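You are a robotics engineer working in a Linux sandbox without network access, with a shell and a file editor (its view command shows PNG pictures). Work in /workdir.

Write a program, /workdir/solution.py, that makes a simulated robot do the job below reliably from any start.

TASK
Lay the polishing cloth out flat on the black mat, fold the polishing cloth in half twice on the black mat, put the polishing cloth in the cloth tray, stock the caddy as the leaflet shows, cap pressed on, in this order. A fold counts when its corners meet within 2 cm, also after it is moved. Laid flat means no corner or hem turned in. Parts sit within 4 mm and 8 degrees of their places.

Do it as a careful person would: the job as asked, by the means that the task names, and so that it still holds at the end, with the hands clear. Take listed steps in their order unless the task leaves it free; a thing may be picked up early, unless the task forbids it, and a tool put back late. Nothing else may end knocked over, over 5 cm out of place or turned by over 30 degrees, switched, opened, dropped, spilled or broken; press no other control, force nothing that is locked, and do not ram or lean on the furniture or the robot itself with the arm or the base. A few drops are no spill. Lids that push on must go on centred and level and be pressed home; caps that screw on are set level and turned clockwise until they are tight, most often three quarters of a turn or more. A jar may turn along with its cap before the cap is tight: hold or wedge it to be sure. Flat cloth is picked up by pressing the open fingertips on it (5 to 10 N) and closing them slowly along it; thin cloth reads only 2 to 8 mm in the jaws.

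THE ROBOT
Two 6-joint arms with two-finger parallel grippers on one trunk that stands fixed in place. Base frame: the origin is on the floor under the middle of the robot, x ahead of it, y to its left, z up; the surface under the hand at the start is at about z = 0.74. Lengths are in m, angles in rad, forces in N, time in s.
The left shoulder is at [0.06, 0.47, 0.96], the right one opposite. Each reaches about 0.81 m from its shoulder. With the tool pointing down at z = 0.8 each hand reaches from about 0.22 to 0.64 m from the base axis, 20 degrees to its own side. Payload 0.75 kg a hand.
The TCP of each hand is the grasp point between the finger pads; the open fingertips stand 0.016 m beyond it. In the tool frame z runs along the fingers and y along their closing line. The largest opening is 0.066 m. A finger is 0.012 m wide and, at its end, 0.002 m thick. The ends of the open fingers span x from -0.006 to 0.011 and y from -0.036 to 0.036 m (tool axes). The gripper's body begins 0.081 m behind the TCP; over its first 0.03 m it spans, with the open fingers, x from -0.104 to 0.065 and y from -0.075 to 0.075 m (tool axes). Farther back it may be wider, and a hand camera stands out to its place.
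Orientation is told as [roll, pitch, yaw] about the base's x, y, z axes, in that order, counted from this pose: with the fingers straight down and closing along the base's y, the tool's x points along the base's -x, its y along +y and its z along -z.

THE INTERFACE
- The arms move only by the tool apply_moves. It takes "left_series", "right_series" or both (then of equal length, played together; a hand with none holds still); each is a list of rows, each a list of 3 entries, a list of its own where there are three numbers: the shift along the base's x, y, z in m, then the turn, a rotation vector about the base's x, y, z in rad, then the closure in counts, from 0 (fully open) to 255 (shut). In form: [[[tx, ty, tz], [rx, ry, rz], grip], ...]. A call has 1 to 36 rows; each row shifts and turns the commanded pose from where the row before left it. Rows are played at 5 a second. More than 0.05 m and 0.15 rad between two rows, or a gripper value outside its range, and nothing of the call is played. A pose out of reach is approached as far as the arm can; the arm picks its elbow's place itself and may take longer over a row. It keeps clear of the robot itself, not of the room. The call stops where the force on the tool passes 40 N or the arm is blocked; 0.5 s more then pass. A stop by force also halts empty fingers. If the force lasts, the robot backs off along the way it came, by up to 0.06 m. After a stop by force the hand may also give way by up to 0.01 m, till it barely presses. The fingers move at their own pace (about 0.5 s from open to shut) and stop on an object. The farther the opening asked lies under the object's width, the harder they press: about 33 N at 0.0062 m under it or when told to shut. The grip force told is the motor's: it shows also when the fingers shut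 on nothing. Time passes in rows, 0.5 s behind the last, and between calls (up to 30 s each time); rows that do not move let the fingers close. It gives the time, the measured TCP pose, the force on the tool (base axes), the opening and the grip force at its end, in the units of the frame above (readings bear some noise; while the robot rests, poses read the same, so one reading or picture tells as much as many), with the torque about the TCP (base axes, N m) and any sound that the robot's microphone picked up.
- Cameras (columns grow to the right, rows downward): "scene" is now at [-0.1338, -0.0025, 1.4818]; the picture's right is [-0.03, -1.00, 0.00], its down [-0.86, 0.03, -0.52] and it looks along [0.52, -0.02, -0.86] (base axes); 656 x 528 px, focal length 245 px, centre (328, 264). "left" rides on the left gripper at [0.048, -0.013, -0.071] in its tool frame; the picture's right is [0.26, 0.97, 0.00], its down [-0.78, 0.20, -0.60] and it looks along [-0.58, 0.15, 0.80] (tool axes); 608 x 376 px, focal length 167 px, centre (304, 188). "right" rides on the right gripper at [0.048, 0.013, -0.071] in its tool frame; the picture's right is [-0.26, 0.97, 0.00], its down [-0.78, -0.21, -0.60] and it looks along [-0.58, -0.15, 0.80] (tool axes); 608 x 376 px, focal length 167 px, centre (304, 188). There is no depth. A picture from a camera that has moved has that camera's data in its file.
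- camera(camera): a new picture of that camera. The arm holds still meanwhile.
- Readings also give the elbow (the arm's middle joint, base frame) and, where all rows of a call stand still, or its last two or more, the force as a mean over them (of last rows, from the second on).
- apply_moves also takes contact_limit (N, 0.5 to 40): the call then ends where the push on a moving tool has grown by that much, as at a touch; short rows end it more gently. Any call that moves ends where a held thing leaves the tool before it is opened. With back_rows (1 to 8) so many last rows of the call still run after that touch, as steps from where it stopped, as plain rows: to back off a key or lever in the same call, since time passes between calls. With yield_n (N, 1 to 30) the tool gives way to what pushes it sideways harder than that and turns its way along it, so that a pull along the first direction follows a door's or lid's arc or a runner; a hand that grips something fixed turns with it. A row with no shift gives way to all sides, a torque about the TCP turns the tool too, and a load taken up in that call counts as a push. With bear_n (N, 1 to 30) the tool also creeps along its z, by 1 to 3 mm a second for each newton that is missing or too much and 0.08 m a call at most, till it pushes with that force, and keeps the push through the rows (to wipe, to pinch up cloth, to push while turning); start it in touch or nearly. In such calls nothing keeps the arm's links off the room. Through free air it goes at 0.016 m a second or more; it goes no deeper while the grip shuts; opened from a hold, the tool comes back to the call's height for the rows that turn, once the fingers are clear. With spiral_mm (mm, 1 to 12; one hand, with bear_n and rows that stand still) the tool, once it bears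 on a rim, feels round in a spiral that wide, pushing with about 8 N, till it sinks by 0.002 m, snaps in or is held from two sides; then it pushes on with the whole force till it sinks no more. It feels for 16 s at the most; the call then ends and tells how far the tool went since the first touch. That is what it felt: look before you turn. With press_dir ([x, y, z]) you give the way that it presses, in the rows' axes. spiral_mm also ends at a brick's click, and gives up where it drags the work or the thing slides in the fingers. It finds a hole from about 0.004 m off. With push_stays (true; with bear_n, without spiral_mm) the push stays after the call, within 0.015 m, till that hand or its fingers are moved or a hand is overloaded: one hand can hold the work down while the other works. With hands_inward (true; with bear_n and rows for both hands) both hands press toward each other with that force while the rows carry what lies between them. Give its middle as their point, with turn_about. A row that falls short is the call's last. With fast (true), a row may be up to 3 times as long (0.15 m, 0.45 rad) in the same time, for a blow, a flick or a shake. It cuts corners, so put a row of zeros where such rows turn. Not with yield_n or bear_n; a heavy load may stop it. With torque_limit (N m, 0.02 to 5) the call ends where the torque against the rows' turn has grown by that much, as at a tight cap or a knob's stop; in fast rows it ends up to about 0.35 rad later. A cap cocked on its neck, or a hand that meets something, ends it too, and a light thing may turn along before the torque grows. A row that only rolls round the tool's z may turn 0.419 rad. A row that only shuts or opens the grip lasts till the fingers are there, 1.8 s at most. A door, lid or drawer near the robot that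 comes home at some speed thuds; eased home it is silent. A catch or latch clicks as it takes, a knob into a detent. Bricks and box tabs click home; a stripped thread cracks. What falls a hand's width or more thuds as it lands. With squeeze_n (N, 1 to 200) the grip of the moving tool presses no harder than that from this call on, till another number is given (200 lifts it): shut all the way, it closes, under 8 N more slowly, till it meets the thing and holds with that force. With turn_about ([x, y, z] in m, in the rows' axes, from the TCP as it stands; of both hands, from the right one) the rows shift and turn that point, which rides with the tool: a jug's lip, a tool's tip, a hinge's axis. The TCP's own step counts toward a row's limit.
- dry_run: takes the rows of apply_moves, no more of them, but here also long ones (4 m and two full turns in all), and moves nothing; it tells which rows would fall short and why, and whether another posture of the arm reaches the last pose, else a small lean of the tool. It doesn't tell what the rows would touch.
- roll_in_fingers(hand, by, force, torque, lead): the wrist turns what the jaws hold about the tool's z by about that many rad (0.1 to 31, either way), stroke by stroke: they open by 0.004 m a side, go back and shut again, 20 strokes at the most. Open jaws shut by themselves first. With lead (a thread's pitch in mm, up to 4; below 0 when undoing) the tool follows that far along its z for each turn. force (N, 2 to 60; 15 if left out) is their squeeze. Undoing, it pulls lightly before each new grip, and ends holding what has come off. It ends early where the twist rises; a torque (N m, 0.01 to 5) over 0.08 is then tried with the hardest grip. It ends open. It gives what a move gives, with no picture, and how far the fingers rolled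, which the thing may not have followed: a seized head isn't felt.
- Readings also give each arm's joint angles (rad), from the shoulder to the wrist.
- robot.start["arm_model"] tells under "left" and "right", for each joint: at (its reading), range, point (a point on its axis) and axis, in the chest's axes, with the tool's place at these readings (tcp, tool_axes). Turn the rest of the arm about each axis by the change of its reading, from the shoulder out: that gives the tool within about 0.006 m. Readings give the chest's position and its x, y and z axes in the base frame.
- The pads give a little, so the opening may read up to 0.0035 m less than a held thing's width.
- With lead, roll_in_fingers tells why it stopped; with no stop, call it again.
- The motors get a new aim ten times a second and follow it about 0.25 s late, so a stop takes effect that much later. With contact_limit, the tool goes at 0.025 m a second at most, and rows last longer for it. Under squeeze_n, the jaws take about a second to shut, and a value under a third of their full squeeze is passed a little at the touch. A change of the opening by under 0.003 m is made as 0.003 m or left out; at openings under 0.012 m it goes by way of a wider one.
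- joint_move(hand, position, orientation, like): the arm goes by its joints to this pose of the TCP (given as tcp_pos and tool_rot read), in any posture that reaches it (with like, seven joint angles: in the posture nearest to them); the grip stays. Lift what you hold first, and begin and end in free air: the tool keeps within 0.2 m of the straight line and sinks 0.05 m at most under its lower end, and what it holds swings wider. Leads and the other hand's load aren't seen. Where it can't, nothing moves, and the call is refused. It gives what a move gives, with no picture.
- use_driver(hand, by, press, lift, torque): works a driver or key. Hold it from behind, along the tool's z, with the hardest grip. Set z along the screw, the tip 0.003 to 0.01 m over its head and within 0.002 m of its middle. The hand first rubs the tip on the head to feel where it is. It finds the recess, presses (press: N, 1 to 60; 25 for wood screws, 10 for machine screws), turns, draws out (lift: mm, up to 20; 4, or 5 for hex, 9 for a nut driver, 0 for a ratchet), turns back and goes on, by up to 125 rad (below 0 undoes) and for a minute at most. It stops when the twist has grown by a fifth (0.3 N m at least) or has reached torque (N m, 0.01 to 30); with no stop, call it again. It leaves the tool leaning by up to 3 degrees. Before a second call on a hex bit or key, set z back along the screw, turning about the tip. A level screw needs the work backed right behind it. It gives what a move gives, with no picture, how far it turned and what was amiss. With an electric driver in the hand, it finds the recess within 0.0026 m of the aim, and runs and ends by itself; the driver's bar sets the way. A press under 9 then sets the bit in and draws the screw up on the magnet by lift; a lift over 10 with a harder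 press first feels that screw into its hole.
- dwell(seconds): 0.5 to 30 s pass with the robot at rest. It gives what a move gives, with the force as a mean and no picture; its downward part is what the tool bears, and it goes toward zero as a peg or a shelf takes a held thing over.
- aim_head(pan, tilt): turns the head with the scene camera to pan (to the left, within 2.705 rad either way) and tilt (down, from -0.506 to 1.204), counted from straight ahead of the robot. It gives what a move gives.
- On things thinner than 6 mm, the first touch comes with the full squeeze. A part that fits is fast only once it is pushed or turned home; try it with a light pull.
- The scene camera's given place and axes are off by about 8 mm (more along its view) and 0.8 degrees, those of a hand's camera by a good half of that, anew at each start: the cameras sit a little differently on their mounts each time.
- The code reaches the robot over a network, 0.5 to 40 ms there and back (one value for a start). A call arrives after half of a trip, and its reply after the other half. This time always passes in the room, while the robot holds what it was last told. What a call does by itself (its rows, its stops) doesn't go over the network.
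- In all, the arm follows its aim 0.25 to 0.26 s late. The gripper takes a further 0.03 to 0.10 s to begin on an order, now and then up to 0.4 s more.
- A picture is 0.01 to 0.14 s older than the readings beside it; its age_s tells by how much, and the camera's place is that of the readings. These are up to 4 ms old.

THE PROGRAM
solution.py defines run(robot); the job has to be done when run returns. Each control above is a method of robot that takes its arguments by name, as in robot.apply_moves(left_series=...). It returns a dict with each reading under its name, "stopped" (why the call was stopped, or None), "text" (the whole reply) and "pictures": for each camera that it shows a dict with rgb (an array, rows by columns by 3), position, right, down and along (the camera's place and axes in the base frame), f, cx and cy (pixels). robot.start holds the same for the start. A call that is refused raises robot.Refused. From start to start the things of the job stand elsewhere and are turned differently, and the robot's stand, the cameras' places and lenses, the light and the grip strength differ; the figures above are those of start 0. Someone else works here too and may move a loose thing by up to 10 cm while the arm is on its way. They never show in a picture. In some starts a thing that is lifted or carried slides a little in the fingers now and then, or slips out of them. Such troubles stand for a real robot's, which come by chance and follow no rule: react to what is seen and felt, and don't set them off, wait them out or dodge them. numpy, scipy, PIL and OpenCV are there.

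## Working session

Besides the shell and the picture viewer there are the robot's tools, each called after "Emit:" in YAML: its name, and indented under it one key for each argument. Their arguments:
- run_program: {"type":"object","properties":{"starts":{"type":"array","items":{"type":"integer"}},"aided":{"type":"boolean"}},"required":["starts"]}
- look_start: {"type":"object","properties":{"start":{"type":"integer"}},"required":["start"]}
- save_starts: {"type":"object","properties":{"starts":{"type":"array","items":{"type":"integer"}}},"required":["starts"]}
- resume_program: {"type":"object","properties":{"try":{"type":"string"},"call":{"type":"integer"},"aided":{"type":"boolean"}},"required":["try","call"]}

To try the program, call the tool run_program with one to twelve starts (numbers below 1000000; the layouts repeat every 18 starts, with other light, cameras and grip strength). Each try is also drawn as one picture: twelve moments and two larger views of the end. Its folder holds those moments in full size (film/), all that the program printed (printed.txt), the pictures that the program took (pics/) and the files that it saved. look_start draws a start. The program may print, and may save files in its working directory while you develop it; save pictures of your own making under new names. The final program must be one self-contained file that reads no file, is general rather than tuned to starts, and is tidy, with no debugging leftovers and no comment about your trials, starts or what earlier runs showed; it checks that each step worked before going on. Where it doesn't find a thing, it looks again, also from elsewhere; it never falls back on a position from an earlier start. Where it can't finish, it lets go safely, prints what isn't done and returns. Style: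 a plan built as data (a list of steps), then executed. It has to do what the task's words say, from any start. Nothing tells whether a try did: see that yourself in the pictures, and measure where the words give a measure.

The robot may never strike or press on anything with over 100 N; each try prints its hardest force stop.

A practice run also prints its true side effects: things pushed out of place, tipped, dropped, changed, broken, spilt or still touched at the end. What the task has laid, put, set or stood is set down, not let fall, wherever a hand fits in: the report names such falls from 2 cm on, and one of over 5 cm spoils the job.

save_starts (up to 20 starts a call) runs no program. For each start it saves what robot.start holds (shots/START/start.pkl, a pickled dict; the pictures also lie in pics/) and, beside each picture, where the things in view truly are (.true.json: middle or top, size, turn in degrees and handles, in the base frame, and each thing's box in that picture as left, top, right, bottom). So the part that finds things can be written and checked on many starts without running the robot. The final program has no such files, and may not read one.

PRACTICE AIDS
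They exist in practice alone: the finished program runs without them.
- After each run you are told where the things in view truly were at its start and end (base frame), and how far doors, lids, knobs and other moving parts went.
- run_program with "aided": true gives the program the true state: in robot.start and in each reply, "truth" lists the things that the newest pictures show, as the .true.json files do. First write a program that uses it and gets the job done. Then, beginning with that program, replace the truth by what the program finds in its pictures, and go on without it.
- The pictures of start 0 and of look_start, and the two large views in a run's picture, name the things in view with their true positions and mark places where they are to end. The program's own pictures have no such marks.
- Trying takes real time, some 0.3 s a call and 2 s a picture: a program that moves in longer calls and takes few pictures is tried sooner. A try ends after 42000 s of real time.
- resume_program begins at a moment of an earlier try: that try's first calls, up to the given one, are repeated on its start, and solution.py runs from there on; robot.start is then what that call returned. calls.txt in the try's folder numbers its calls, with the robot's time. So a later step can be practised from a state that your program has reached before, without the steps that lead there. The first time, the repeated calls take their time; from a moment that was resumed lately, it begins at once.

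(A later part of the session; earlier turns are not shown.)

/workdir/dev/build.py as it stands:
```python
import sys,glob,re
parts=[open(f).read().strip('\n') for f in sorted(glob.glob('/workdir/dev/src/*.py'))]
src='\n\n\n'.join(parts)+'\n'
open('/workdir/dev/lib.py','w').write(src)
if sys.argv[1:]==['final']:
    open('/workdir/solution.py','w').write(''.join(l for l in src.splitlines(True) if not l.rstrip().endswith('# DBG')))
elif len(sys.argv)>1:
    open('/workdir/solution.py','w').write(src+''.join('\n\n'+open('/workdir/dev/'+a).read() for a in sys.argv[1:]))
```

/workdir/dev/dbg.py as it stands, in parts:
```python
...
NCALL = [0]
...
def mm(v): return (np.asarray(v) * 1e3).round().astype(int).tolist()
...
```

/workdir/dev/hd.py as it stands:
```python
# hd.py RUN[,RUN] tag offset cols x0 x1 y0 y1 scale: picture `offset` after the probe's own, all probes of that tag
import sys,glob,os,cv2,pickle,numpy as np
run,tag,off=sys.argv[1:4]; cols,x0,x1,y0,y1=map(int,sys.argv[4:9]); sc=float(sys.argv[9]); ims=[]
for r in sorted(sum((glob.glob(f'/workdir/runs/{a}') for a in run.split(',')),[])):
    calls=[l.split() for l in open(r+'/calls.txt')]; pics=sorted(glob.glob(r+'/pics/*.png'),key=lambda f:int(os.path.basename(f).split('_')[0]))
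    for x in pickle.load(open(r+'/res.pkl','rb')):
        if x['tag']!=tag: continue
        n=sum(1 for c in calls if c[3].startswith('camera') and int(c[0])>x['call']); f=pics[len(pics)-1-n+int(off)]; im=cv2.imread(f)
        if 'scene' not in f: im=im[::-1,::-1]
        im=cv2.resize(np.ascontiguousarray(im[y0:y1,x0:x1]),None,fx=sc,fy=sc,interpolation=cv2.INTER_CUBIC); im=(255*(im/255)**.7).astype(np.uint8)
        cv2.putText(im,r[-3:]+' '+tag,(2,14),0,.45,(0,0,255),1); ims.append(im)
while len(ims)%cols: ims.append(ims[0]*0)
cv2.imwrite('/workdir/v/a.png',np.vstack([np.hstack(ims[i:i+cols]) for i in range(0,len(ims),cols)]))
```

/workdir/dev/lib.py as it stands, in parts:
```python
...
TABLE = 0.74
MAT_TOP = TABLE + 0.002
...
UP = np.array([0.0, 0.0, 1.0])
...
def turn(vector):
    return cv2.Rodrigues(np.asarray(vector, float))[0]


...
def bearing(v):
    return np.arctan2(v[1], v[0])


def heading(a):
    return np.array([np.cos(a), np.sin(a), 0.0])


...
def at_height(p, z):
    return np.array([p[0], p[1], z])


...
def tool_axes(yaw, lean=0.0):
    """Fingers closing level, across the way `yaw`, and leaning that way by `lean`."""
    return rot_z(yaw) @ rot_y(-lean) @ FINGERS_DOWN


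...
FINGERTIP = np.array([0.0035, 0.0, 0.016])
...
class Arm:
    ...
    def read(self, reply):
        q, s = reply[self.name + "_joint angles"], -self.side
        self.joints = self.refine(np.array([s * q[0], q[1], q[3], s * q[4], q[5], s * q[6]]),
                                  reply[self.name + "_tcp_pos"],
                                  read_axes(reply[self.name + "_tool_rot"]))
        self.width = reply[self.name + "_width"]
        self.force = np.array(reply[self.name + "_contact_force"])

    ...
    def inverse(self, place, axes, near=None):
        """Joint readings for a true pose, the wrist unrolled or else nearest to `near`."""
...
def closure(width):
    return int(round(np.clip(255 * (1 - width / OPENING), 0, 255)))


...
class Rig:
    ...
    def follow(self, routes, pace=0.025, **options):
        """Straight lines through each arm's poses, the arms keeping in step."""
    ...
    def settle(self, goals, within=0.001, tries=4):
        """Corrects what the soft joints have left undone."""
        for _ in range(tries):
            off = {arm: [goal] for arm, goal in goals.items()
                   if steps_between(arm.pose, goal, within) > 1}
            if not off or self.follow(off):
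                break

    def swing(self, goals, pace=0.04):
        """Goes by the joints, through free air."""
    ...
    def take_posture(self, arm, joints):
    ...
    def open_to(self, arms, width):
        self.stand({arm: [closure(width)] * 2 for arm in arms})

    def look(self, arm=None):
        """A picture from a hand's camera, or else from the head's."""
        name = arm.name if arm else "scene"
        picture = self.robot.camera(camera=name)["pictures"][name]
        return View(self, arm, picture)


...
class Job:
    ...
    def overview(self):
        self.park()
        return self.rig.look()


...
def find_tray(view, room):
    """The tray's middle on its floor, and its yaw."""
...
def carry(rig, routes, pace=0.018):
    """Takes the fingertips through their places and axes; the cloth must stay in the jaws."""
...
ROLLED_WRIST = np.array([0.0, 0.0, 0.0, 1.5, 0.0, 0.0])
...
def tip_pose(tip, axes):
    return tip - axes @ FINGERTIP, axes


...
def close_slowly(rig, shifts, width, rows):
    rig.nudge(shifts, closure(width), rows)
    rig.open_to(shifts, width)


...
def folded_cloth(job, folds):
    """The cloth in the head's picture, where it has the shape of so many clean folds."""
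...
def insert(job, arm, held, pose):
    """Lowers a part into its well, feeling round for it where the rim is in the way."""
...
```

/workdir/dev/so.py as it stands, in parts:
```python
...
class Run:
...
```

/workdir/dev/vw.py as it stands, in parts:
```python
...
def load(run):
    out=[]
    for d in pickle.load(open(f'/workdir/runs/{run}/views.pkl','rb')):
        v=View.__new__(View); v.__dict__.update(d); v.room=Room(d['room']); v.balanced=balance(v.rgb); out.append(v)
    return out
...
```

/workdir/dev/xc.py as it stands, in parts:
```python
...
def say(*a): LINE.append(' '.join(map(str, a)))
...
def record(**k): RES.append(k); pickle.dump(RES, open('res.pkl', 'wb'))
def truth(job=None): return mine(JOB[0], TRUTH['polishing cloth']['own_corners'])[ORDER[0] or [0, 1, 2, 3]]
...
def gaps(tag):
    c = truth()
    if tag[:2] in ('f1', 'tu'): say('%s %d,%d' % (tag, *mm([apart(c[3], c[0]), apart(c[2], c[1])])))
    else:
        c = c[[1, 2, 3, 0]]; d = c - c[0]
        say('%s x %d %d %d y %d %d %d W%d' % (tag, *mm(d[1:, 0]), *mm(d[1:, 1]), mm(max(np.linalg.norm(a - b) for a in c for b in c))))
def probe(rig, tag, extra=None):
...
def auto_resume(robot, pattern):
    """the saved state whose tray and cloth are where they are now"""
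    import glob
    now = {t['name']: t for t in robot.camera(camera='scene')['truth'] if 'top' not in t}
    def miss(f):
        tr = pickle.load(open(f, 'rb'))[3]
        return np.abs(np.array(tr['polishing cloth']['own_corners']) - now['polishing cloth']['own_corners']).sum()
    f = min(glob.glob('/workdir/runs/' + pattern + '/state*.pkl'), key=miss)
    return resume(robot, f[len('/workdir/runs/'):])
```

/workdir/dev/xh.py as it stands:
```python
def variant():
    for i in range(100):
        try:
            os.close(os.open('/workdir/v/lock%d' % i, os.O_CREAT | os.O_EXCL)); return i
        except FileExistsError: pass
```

View /workdir/v/a.png

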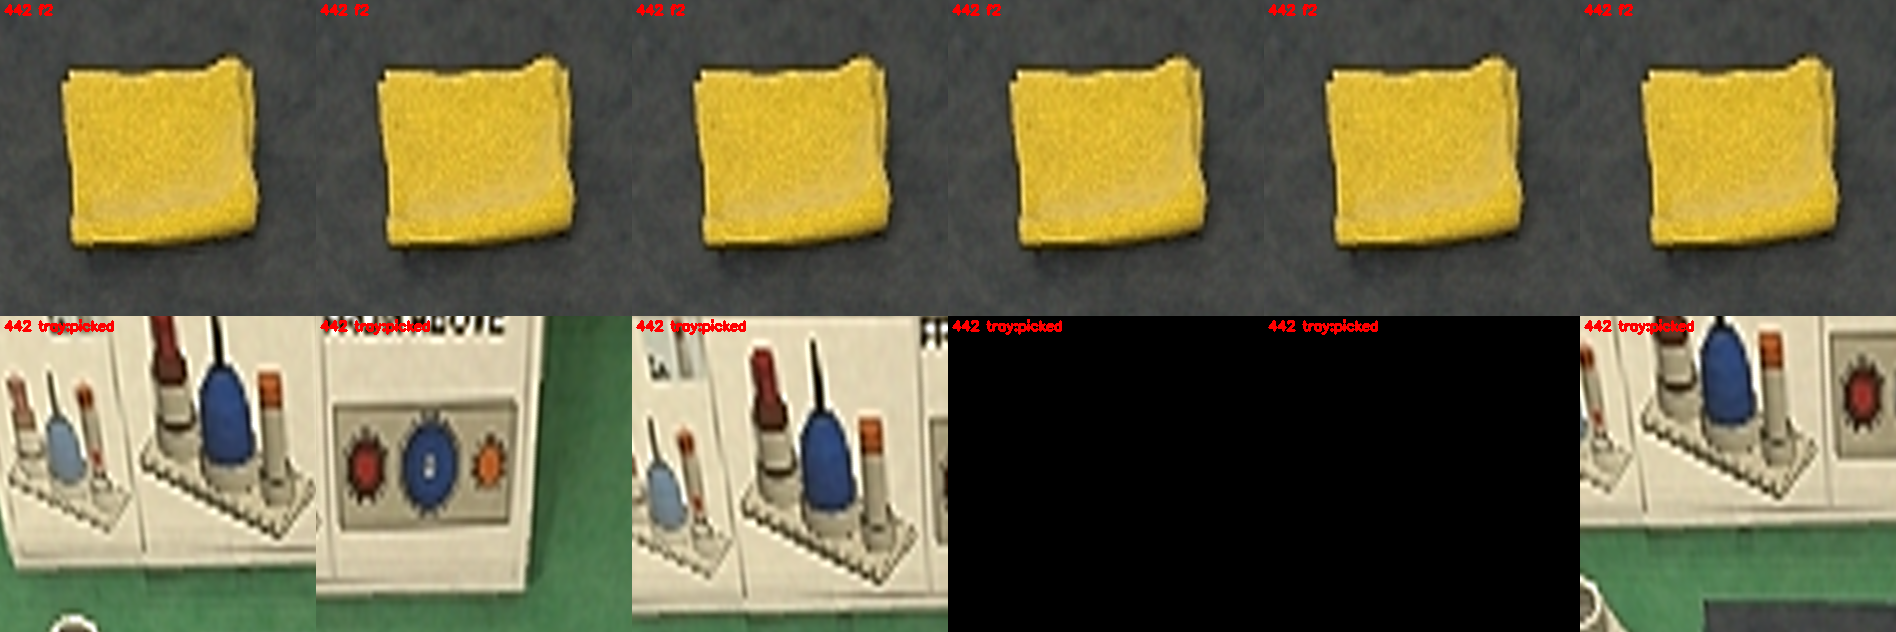

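```bash
cd /workdir
sed -i "s/    return resume(robot, f\[len('\/workdir\/runs\/'):\])/    job = resume(robot, f[len('\/workdir\/runs\/'):]); NCALL[0] += 1; return job/" dev/xc.py; tail -2 dev/xc.py
cat > dev/x51.py <<'E'
D = dict(slope=0.6, opening=0.04, depth=0.006, side=0.0, lift=0.02, pics=True, pace=0.015)
VARS = [dict()]
def short():
    c = truth()[[1, 2, 3, 0]]; d = (c - c[0])[1:]; return 'x %d %d %d y %d %d %d' % (*mm(d[:, 0]), *mm(d[:, 1]))
def front_axes(way, slope):
    return turn((np.pi / 2 - slope) * heading(way - np.pi / 2)) @ tool_axes(way - np.pi / 2)
def to_tray(job, slope, opening, depth, side, lift, pics, pace):
    rig, arm = job.rig, job.rig.right
    cloth = folded_cloth(job, 2)
    tray, yaw = find_tray(rig.look(), job.room)
    ends = [cloth.rim(cloth.centre + (side + s) * cloth.leftward, -cloth.ahead) for s in (-0.035, 0.035)]
    way = bearing(ends[1] - ends[0]) - np.pi / 2; inward = heading(way)
    nose = at_height(cloth.rim(cloth.centre + side * cloth.leftward, -cloth.ahead), MAT_TOP)
    axes = front_axes(way, slope)
    lower = FINGERTIP - [0.0, opening / 2 + 0.002, 0.0]
    pose = lambda depth, height: (nose + depth * inward + height * UP - axes @ lower, axes)
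    arm.grip = closure(opening)
    rig.swing({arm: pose(-0.03, 0.06)})
    for p in (pose(-0.014, 0.004), pose(depth, 0.001)):
        rig.follow({arm: [p]}, 0.012); rig.settle({arm: p}, 0.001, 3)
        if pics: probe(rig, 'st')
    for width in (0.026, 0.013, 0.0):
        close_slowly(rig, {arm: 0 * UP}, width, 3)
        if pics: probe(rig, 'st')
    probe(rig, 'picked'); say(short())
    start, last = arm.tip, heading(yaw - np.pi / 2)
    rim, end = tray - 0.11 * last, tray + 0.06 * last
    control = np.array([min(rim[0], start[0]) - 0.09, start[1] + 0.3 * (rim[1] - start[1]), 0.0])
    route = []
    for s, share, height, pitch in ((0.2, 0.2, lift, slope), (0.45, 0.5, lift, 0.7), (0.7, 0.8, 0.032, 0.8), (1.0, 1.0, 0.045, 0.9)):
        p = (1 - s) ** 2 * start + 2 * s * (1 - s) * control + s * s * rim
        route.append((at_height(p, TABLE + height), front_axes(way + share * (yaw + np.pi / 2 - way), pitch)))
    route += [(at_height(tray + gone * last, TABLE + height), front_axes(yaw + np.pi / 2, pitch)) for gone, height, pitch in ((-0.04, 0.045, 1.0), (0.025, 0.026, 1.2), (0.06, 0.02, 1.3))]
    for k, r in enumerate(route):
        carry(rig, {arm: [r]}, pace)
        if pics and k % 2 == 0: probe(rig, 'st'); say(short())
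    rig.open_to([arm], 0.03)
    if pics: probe(rig, 'st')
    rig.follow({arm: [(arm.place - 0.05 * arm.pose[1][:, 2], arm.pose[1])]}, 0.01)
    job.overview(); gaps('tray'); record(stage='tray', tag='end', c=truth(), call=NCALL[0])
def main(robot):
    try:
        V = variant() % len(VARS); say('V%d' % V)
        job = auto_resume(robot, '110_*'); STAGE[0] = 'tray'; PICS.append('st')
        job.overview(); gaps('f2'); record(stage='f2', tag='end', c=truth(), call=NCALL[0])
        to_tray(job, **{**D, **VARS[V]})
    finally: print(' | '.join(LINE))
E
python3 - <<'E'
import sys; sys.path.insert(0,'/workdir/dev')
from so import *
r=Run('/workdir/runs/110_start443'); a=r.rig.right
fa=lambda way,slope: turn((np.pi / 2 - slope) * heading(way - np.pi / 2)) @ tool_axes(way - np.pi / 2)
for x,y,w,s in ((.44,-.035,0,.6),(.41,-.035,0,.6),(.44,-.035,.2,.6),(.38,-.08,.4,.6),(.35,-.14,.8,.7),(.35,-.2,1.25,.8),(.37,-.3,1.57,.9),(.37,-.42,1.57,1.),(.37,-.52,1.57,1.3)):
    print(x,y,w,s,a.inverse(*tip_pose(np.array([x,y,.76]),fa(w,s))))
E
python3 dev/build.py dbg.py xh.py xc.py x51.py; rm -f v/lock*
```

```text
    f = min(glob.glob('/workdir/runs/' + pattern + '/state*.pkl'), key=miss)
    job = resume(robot, f[len('/workdir/runs/'):]); NCALL[0] += 1; return job
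0.44 -0.035 0 0.6 [ 1.143  0.904  1.478 -1.428  0.903 -2.547]
0.41 -0.035 0 0.6 [ 1.201  0.877  1.541 -1.42   0.934 -2.492]
0.44 -0.035 0.2 0.6 [ 1.101  0.839  1.633  1.447 -0.658  0.711]
0.38 -0.08 0.4 0.6 [ 1.122  0.683  2.042  0.966 -0.651  1.133]
0.35 -0.14 0.8 0.7 [ 0.881  0.532  2.364  0.055 -0.585  1.53 ]
0.35 -0.2 1.25 0.8 [ 0.491  0.474  2.371 -1.1   -0.547  1.931]
0.37 -0.3 1.57 0.9 [ 0.13   0.475  2.236  1.135  0.773 -0.916]
0.37 -0.42 1.57 1.0 [-0.194  0.439  2.225  0.79   0.838 -0.904]
0.37 -0.52 1.57 1.3 [-0.316  0.376  2.185  0.357  0.748 -0.657]
```

Emit:
resume_program:
  try: "110_start442"
  call: 222
  aided: true

```text
start 442: the program ran to its end; ended at 341 s after 41 calls; force stops 0; side effects: lens cloth is still touched; picture: runs/118_start442/film.png
truly, at the start (base frame, m): polishing cloth middle [0.418, 0.292, 0.743], its own corners [[0.298, 0.476, 0.741], [0.238, 0.181, 0.741], [0.534, 0.117, 0.744], [0.588, 0.389, 0.744]], 100% lying open; black mat top [0.455, -0.05, 0.742], turned -90.0 degrees; cloth tray top [0.408, -0.408, 0.744], turned -95.0 degrees; cleaning caddy middle [0.598, 0.298, 0.756], turned 126.0 degrees; dropper bottle middle [0.617, -0.411, 0.78], turned 164.0 degrees; dust blower middle [0.481, -0.591, 0.797], turned -20.0 degrees; swab tube middle [0.666, -0.576, 0.78], turned 98.0 degrees; dropper cap middle [0.685, -0.323, 0.75], turned 83.0 degrees; cloth tray middle [0.408, -0.408, 0.752], turned -95.0 degrees
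truly, at the end (base frame, m): polishing cloth middle [0.489, -0.079, 0.749], its own corners [[0.535, 0.014, 0.748], [0.529, 0.007, 0.743], [0.531, 0.011, 0.745], [0.529, 0.017, 0.747]], 26% lying open; black mat top [0.455, -0.05, 0.742], turned -90.0 degrees; cloth tray top [0.408, -0.408, 0.744], turned -95.0 degrees; cleaning caddy middle [0.598, 0.298, 0.756], turned 126.0 degrees; dropper bottle middle [0.617, -0.411, 0.78], turned 164.0 degrees; swab tube middle [0.666, -0.576, 0.78], turned 98.0 degrees; dropper cap middle [0.685, -0.323, 0.75], turned 83.0 degrees; cloth tray middle [0.408, -0.408, 0.752], turned -95.0 degrees; leaflet middle [0.824, 0.108, 0.873], turned -88.0 degrees
V0 | f2 x 3 3 11 y 4 10 4 W13 | w3.1 | x 3 3 8 y 4 10 6 | x 2 0 6 y 4 10 7
ERR Failed("a place is out of the right arm's reach") ['main:2428', 'to_tray:2417', 'carry:944', 'follow:317']
```

```bash
cd /workdir; python3 dev/hd.py '118_*' st 2 6 130 480 0 330 0.9; python3 - <<'E'
import sys; sys.path.insert(0,'/workdir/dev')
from so import *
r=Run('/workdir/runs/110_start443'); a=r.rig.right
fa=lambda way,slope: turn((np.pi / 2 - slope) * heading(way - np.pi / 2)) @ tool_axes(way - np.pi / 2)
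for x,y,w,s in ((.44,-.035,0,.6),(.43,-.04,0,1.),(.42,-.045,.1,1.4),(.38,-.08,.4,1.45),(.35,-.14,.8,1.45),(.35,-.2,1.25,1.45),(.37,-.3,1.57,1.45),(.37,-.42,1.57,1.45),(.37,-.52,1.57,1.45),(.31,-.2,1.,1.45)):
    print(x,y,w,s,a.inverse(*tip_pose(np.array([x,y,.77]),fa(w,s))))
E
```

```text
0.44 -0.035 0 0.6 [ 1.143  0.88   1.487 -1.414  0.905 -2.568]
0.43 -0.04 0 1.0 None
0.42 -0.045 0.1 1.4 [ 0.921  0.838  1.199 -0.184  1.031  2.443]
0.38 -0.08 0.4 1.45 [ 0.912  0.685  1.495 -0.112  0.897  2.106]
0.35 -0.14 0.8 1.45 [ 0.855  0.516  1.825 -0.044  0.72   1.608]
0.35 -0.2 1.25 1.45 [0.72  0.43  1.991 0.071 0.66  0.933]
0.37 -0.3 1.57 1.45 [0.445 0.363 2.12  0.152 0.658 0.269]
0.37 -0.42 1.57 1.45 [ 0.092  0.296  2.244  0.173  0.643 -0.104]
0.37 -0.52 1.57 1.45 [-0.223  0.311  2.216  0.151  0.692 -0.398]
0.31 -0.2 1.0 1.45 [0.813 0.36  2.124 0.012 0.581 1.32 ]Traceback (most recent call last):
  File "/workdir/dev/hd.py", line 8, in <module>
    n=sum(1 for c in calls if c[3].startswith('camera') and int(c[0])>x['call']); f=pics[len(pics)-1-n+int(off)]; im=cv2.imread(f)
                                                                                    ~~~~^^^^^^^^^^^^^^^^^^^^^^^^
IndexError: list index out of range
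```

View /workdir/v/a.png

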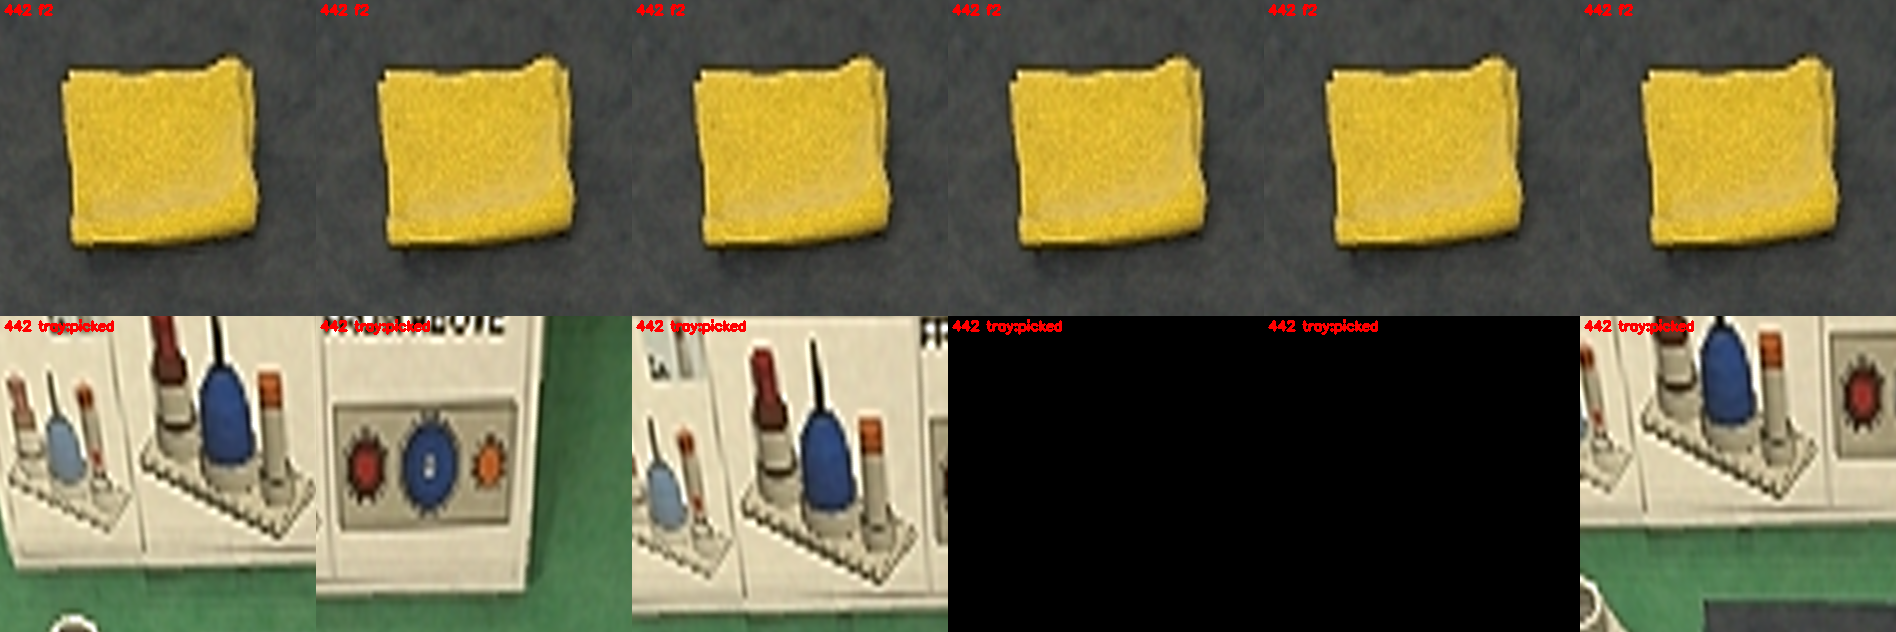

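```bash
cd /workdir; tail -4 runs/118_start442/calls.txt; python3 -c "
import pickle; print([(x['tag'],x['call']) for x in pickle.load(open('runs/118_start442/res.pkl','rb'))])"; grep -n camera runs/118_start442/calls.txt | tail -12; ls runs/118_start442/pics | tail -8
python3 - <<'E'
p='/workdir/dev/x51.py'; s=open(p).read()
s=s.replace("    rig.swing({arm: pose(-0.03, 0.06)})\n","    rig.take_posture(arm, arm.inverse(*pose(-0.03, 0.1), ROLLED_WRIST))\n")
s=s.replace("carry(rig, {arm: [r]}, pace)","rig.follow({arm: [tip_pose(*r)]}, pace)")
s=s.replace("(0.7, 0.8, 0.032, 0.8), (1.0, 1.0, 0.045, 0.9)","(0.7, 0.8, 0.032, 0.75), (1.0, 1.0, 0.045, 0.85)")
s=s.replace("rig.follow({arm: [(arm.place - 0.05 * arm.pose[1][:, 2], arm.pose[1])]}, 0.01)","rig.follow({arm: [(arm.place - d * arm.pose[1][:, 2], arm.pose[1]) for d in (0.04, 0.12)]}, 0.015)")
open(p,'w').write(s)
E
python3 dev/build.py dbg.py xh.py xc.py x51.py
```

```text
260 341.0 s apply_moves
261 341.1 s camera
262 341.1 s camera
263 341.1 s camera
[('end', 236), ('shape', 237), ('st', 245), ('st', 252), ('st', 257), ('st', 262), ('st', 267), ('picked', 270), ('st', 272)]
247:247 334.2 s camera
248:248 334.3 s camera
251:251 336.9 s camera
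252:252 336.9 s camera
253:253 336.9 s camera
256:256 339.6 s camera
257:257 339.6 s camera
258:258 339.7 s camera
259:259 339.7 s camera
261:261 341.1 s camera
262:262 341.1 s camera
263:263 341.1 s camera
295_scene.json
295_scene.png
297_scene.json
297_scene.png
298_left.json
298_left.png
299_right.json
299_right.png
```

Emit:
resume_program:
  try: "110_start442"
  call: 222
  aided: true

```text
start 442: the program ran to its end; ended at 351 s after 59 calls; force stops 0; side effects: none; picture: runs/119_start442/film.png
truly, at the start (base frame, m): polishing cloth middle [0.418, 0.292, 0.743], its own corners [[0.298, 0.476, 0.741], [0.238, 0.181, 0.741], [0.534, 0.117, 0.744], [0.588, 0.389, 0.744]], 100% lying open; black mat top [0.455, -0.05, 0.742], turned -90.0 degrees; cloth tray top [0.408, -0.408, 0.744], turned -95.0 degrees; cleaning caddy middle [0.598, 0.298, 0.756], turned 126.0 degrees; dropper bottle middle [0.617, -0.411, 0.78], turned 164.0 degrees; dust blower middle [0.481, -0.591, 0.797], turned -20.0 degrees; swab tube middle [0.666, -0.576, 0.78], turned 98.0 degrees; dropper cap middle [0.685, -0.323, 0.75], turned 83.0 degrees; cloth tray middle [0.408, -0.408, 0.752], turned -95.0 degrees
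truly, at the end (base frame, m): polishing cloth middle [0.402, -0.392, 0.749], its own corners [[0.324, -0.32, 0.75], [0.337, -0.322, 0.745], [0.334, -0.32, 0.747], [0.327, -0.319, 0.749]], 28% lying open; black mat top [0.455, -0.05, 0.742], turned -90.0 degrees; cloth tray top [0.408, -0.408, 0.744], turned -95.0 degrees; cleaning caddy middle [0.598, 0.298, 0.756], turned 126.0 degrees; dropper bottle middle [0.617, -0.411, 0.78], turned 164.0 degrees; dust blower middle [0.481, -0.591, 0.797], turned -20.0 degrees; swab tube middle [0.666, -0.576, 0.78], turned 98.0 degrees; dropper cap middle [0.685, -0.323, 0.75], turned 83.0 degrees; cloth tray middle [0.408, -0.408, 0.752], turned -95.0 degrees
V0 | f2 x 3 3 11 y 4 10 4 W13 | w3.7 | x 3 3 11 y 3 10 4 | x 2 0 0 y 4 10 8 | x -2 -7 -7 y 4 6 5 | x -3 -9 -10 y 3 3 2 | x -3 -10 -13 y 2 3 1 | tray x -3 -10 -13 y 2 3 2 W14
```

```bash
cd /workdir
python3 - <<'E'
p='/workdir/dev/xc.py'; s=open(p).read()
s=s.replace("now['polishing cloth']['own_corners']).sum()","now['polishing cloth']['own_corners']).sum() + 100 * np.abs(np.array(tr['cloth tray']['centre']) - now['cloth tray']['centre']).sum()")
open(p,'w').write(s)
E
python3 dev/build.py dbg.py xh.py xc.py x51.py
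```

```text
(no output)
```

Emit:
resume_program:
  try: "110_start442"
  call: 222
  aided: true

```text
start 442: the program ran to its end; ended at 354 s after 57 calls; force stops 0; side effects: none; picture: runs/120_start442/film.png
truly, at the start (base frame, m): polishing cloth middle [0.418, 0.292, 0.743], its own corners [[0.298, 0.476, 0.741], [0.238, 0.181, 0.741], [0.534, 0.117, 0.744], [0.588, 0.389, 0.744]], 100% lying open; black mat top [0.455, -0.05, 0.742], turned -90.0 degrees; cloth tray top [0.408, -0.408, 0.744], turned -95.0 degrees; cleaning caddy middle [0.598, 0.298, 0.756], turned 126.0 degrees; dropper bottle middle [0.617, -0.411, 0.78], turned 164.0 degrees; dust blower middle [0.481, -0.591, 0.797], turned -20.0 degrees; swab tube middle [0.666, -0.576, 0.78], turned 98.0 degrees; dropper cap middle [0.685, -0.323, 0.75], turned 83.0 degrees; cloth tray middle [0.408, -0.408, 0.752], turned -95.0 degrees
truly, at the end (base frame, m): polishing cloth middle [0.41, -0.412, 0.749], its own corners [[0.34, -0.333, 0.752], [0.35, -0.337, 0.745], [0.348, -0.336, 0.747], [0.341, -0.333, 0.749]], 26% lying open; black mat top [0.455, -0.05, 0.742], turned -90.0 degrees; cloth tray top [0.408, -0.408, 0.744], turned -95.0 degrees; cleaning caddy middle [0.598, 0.298, 0.756], turned 126.0 degrees; dropper bottle middle [0.617, -0.411, 0.78], turned 164.0 degrees; dust blower middle [0.481, -0.591, 0.797], turned -20.0 degrees; swab tube middle [0.666, -0.576, 0.78], turned 98.0 degrees; dropper cap middle [0.685, -0.323, 0.75], turned 83.0 degrees; cloth tray middle [0.408, -0.408, 0.752], turned -95.0 degrees
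V0 | f2 x 3 3 11 y 4 10 4 W13 | w5.4 | x 3 3 11 y 3 9 4 | x 1 -1 0 y 4 10 7 | x -2 -8 -5 y 4 7 6 | x -3 -10 -9 y 3 4 4 | x -2 -9 -10 y 1 4 4 | tray x -2 -9 -10 y 1 4 4 W13
```

Emit:
resume_program:
  try: "110_start443"
  call: 245
  aided: true

```text
start 443: the program ran to its end; ended at 397 s after 61 calls; force stops 0; side effects: none; picture: runs/121_start443/film.png
truly, at the start (base frame, m): polishing cloth middle [0.35, 0.292, 0.74], its own corners [[0.216, 0.469, 0.741], [0.188, 0.169, 0.713], [0.475, 0.123, 0.742], [0.516, 0.422, 0.741]], 100% lying open; black mat top [0.455, -0.1, 0.742], turned -90.0 degrees; cloth tray top [0.373, -0.461, 0.744], turned -88.0 degrees; cleaning caddy middle [0.615, 0.242, 0.756], turned -178.0 degrees; dropper bottle middle [0.527, -0.577, 0.78], turned 100.0 degrees; dust blower middle [0.695, -0.478, 0.797], turned -38.0 degrees; swab tube middle [0.597, -0.456, 0.78], turned -54.0 degrees; dropper cap middle [0.632, -0.402, 0.75], turned -170.0 degrees; cloth tray middle [0.373, -0.461, 0.752], turned -88.0 degrees
truly, at the end (base frame, m): polishing cloth middle [0.369, -0.463, 0.749], its own corners [[0.282, -0.399, 0.75], [0.292, -0.403, 0.745], [0.292, -0.402, 0.747], [0.289, -0.401, 0.748]], 27% lying open; black mat top [0.455, -0.1, 0.742], turned -90.0 degrees; cloth tray top [0.373, -0.461, 0.744], turned -88.0 degrees; cleaning caddy middle [0.615, 0.242, 0.756], turned -178.0 degrees; dropper bottle middle [0.527, -0.577, 0.78], turned 100.0 degrees; dust blower middle [0.695, -0.478, 0.797], turned -38.0 degrees; swab tube middle [0.597, -0.456, 0.78], turned -54.0 degrees; dropper cap middle [0.632, -0.402, 0.75], turned -170.0 degrees; cloth tray middle [0.373, -0.461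, 0.752], turned -88.0 degrees
V0 | f2 x 1 1 7 y -1 2 0 W8 | w3.1 | x 2 2 8 y -1 2 2 | x 2 0 4 y 0 2 3 | x 1 -2 -2 y 2 2 6 | x 1 -2 -7 y 2 2 5 | x 0 -3 -10 y 1 2 4 | tray x 0 -3 -10 y 1 2 4 W12
```

```bash
cd /workdir; python3 dev/hd.py '120_*,121_*' st 2 5 130 480 20 300 1.08
```

```text
(no output)
```

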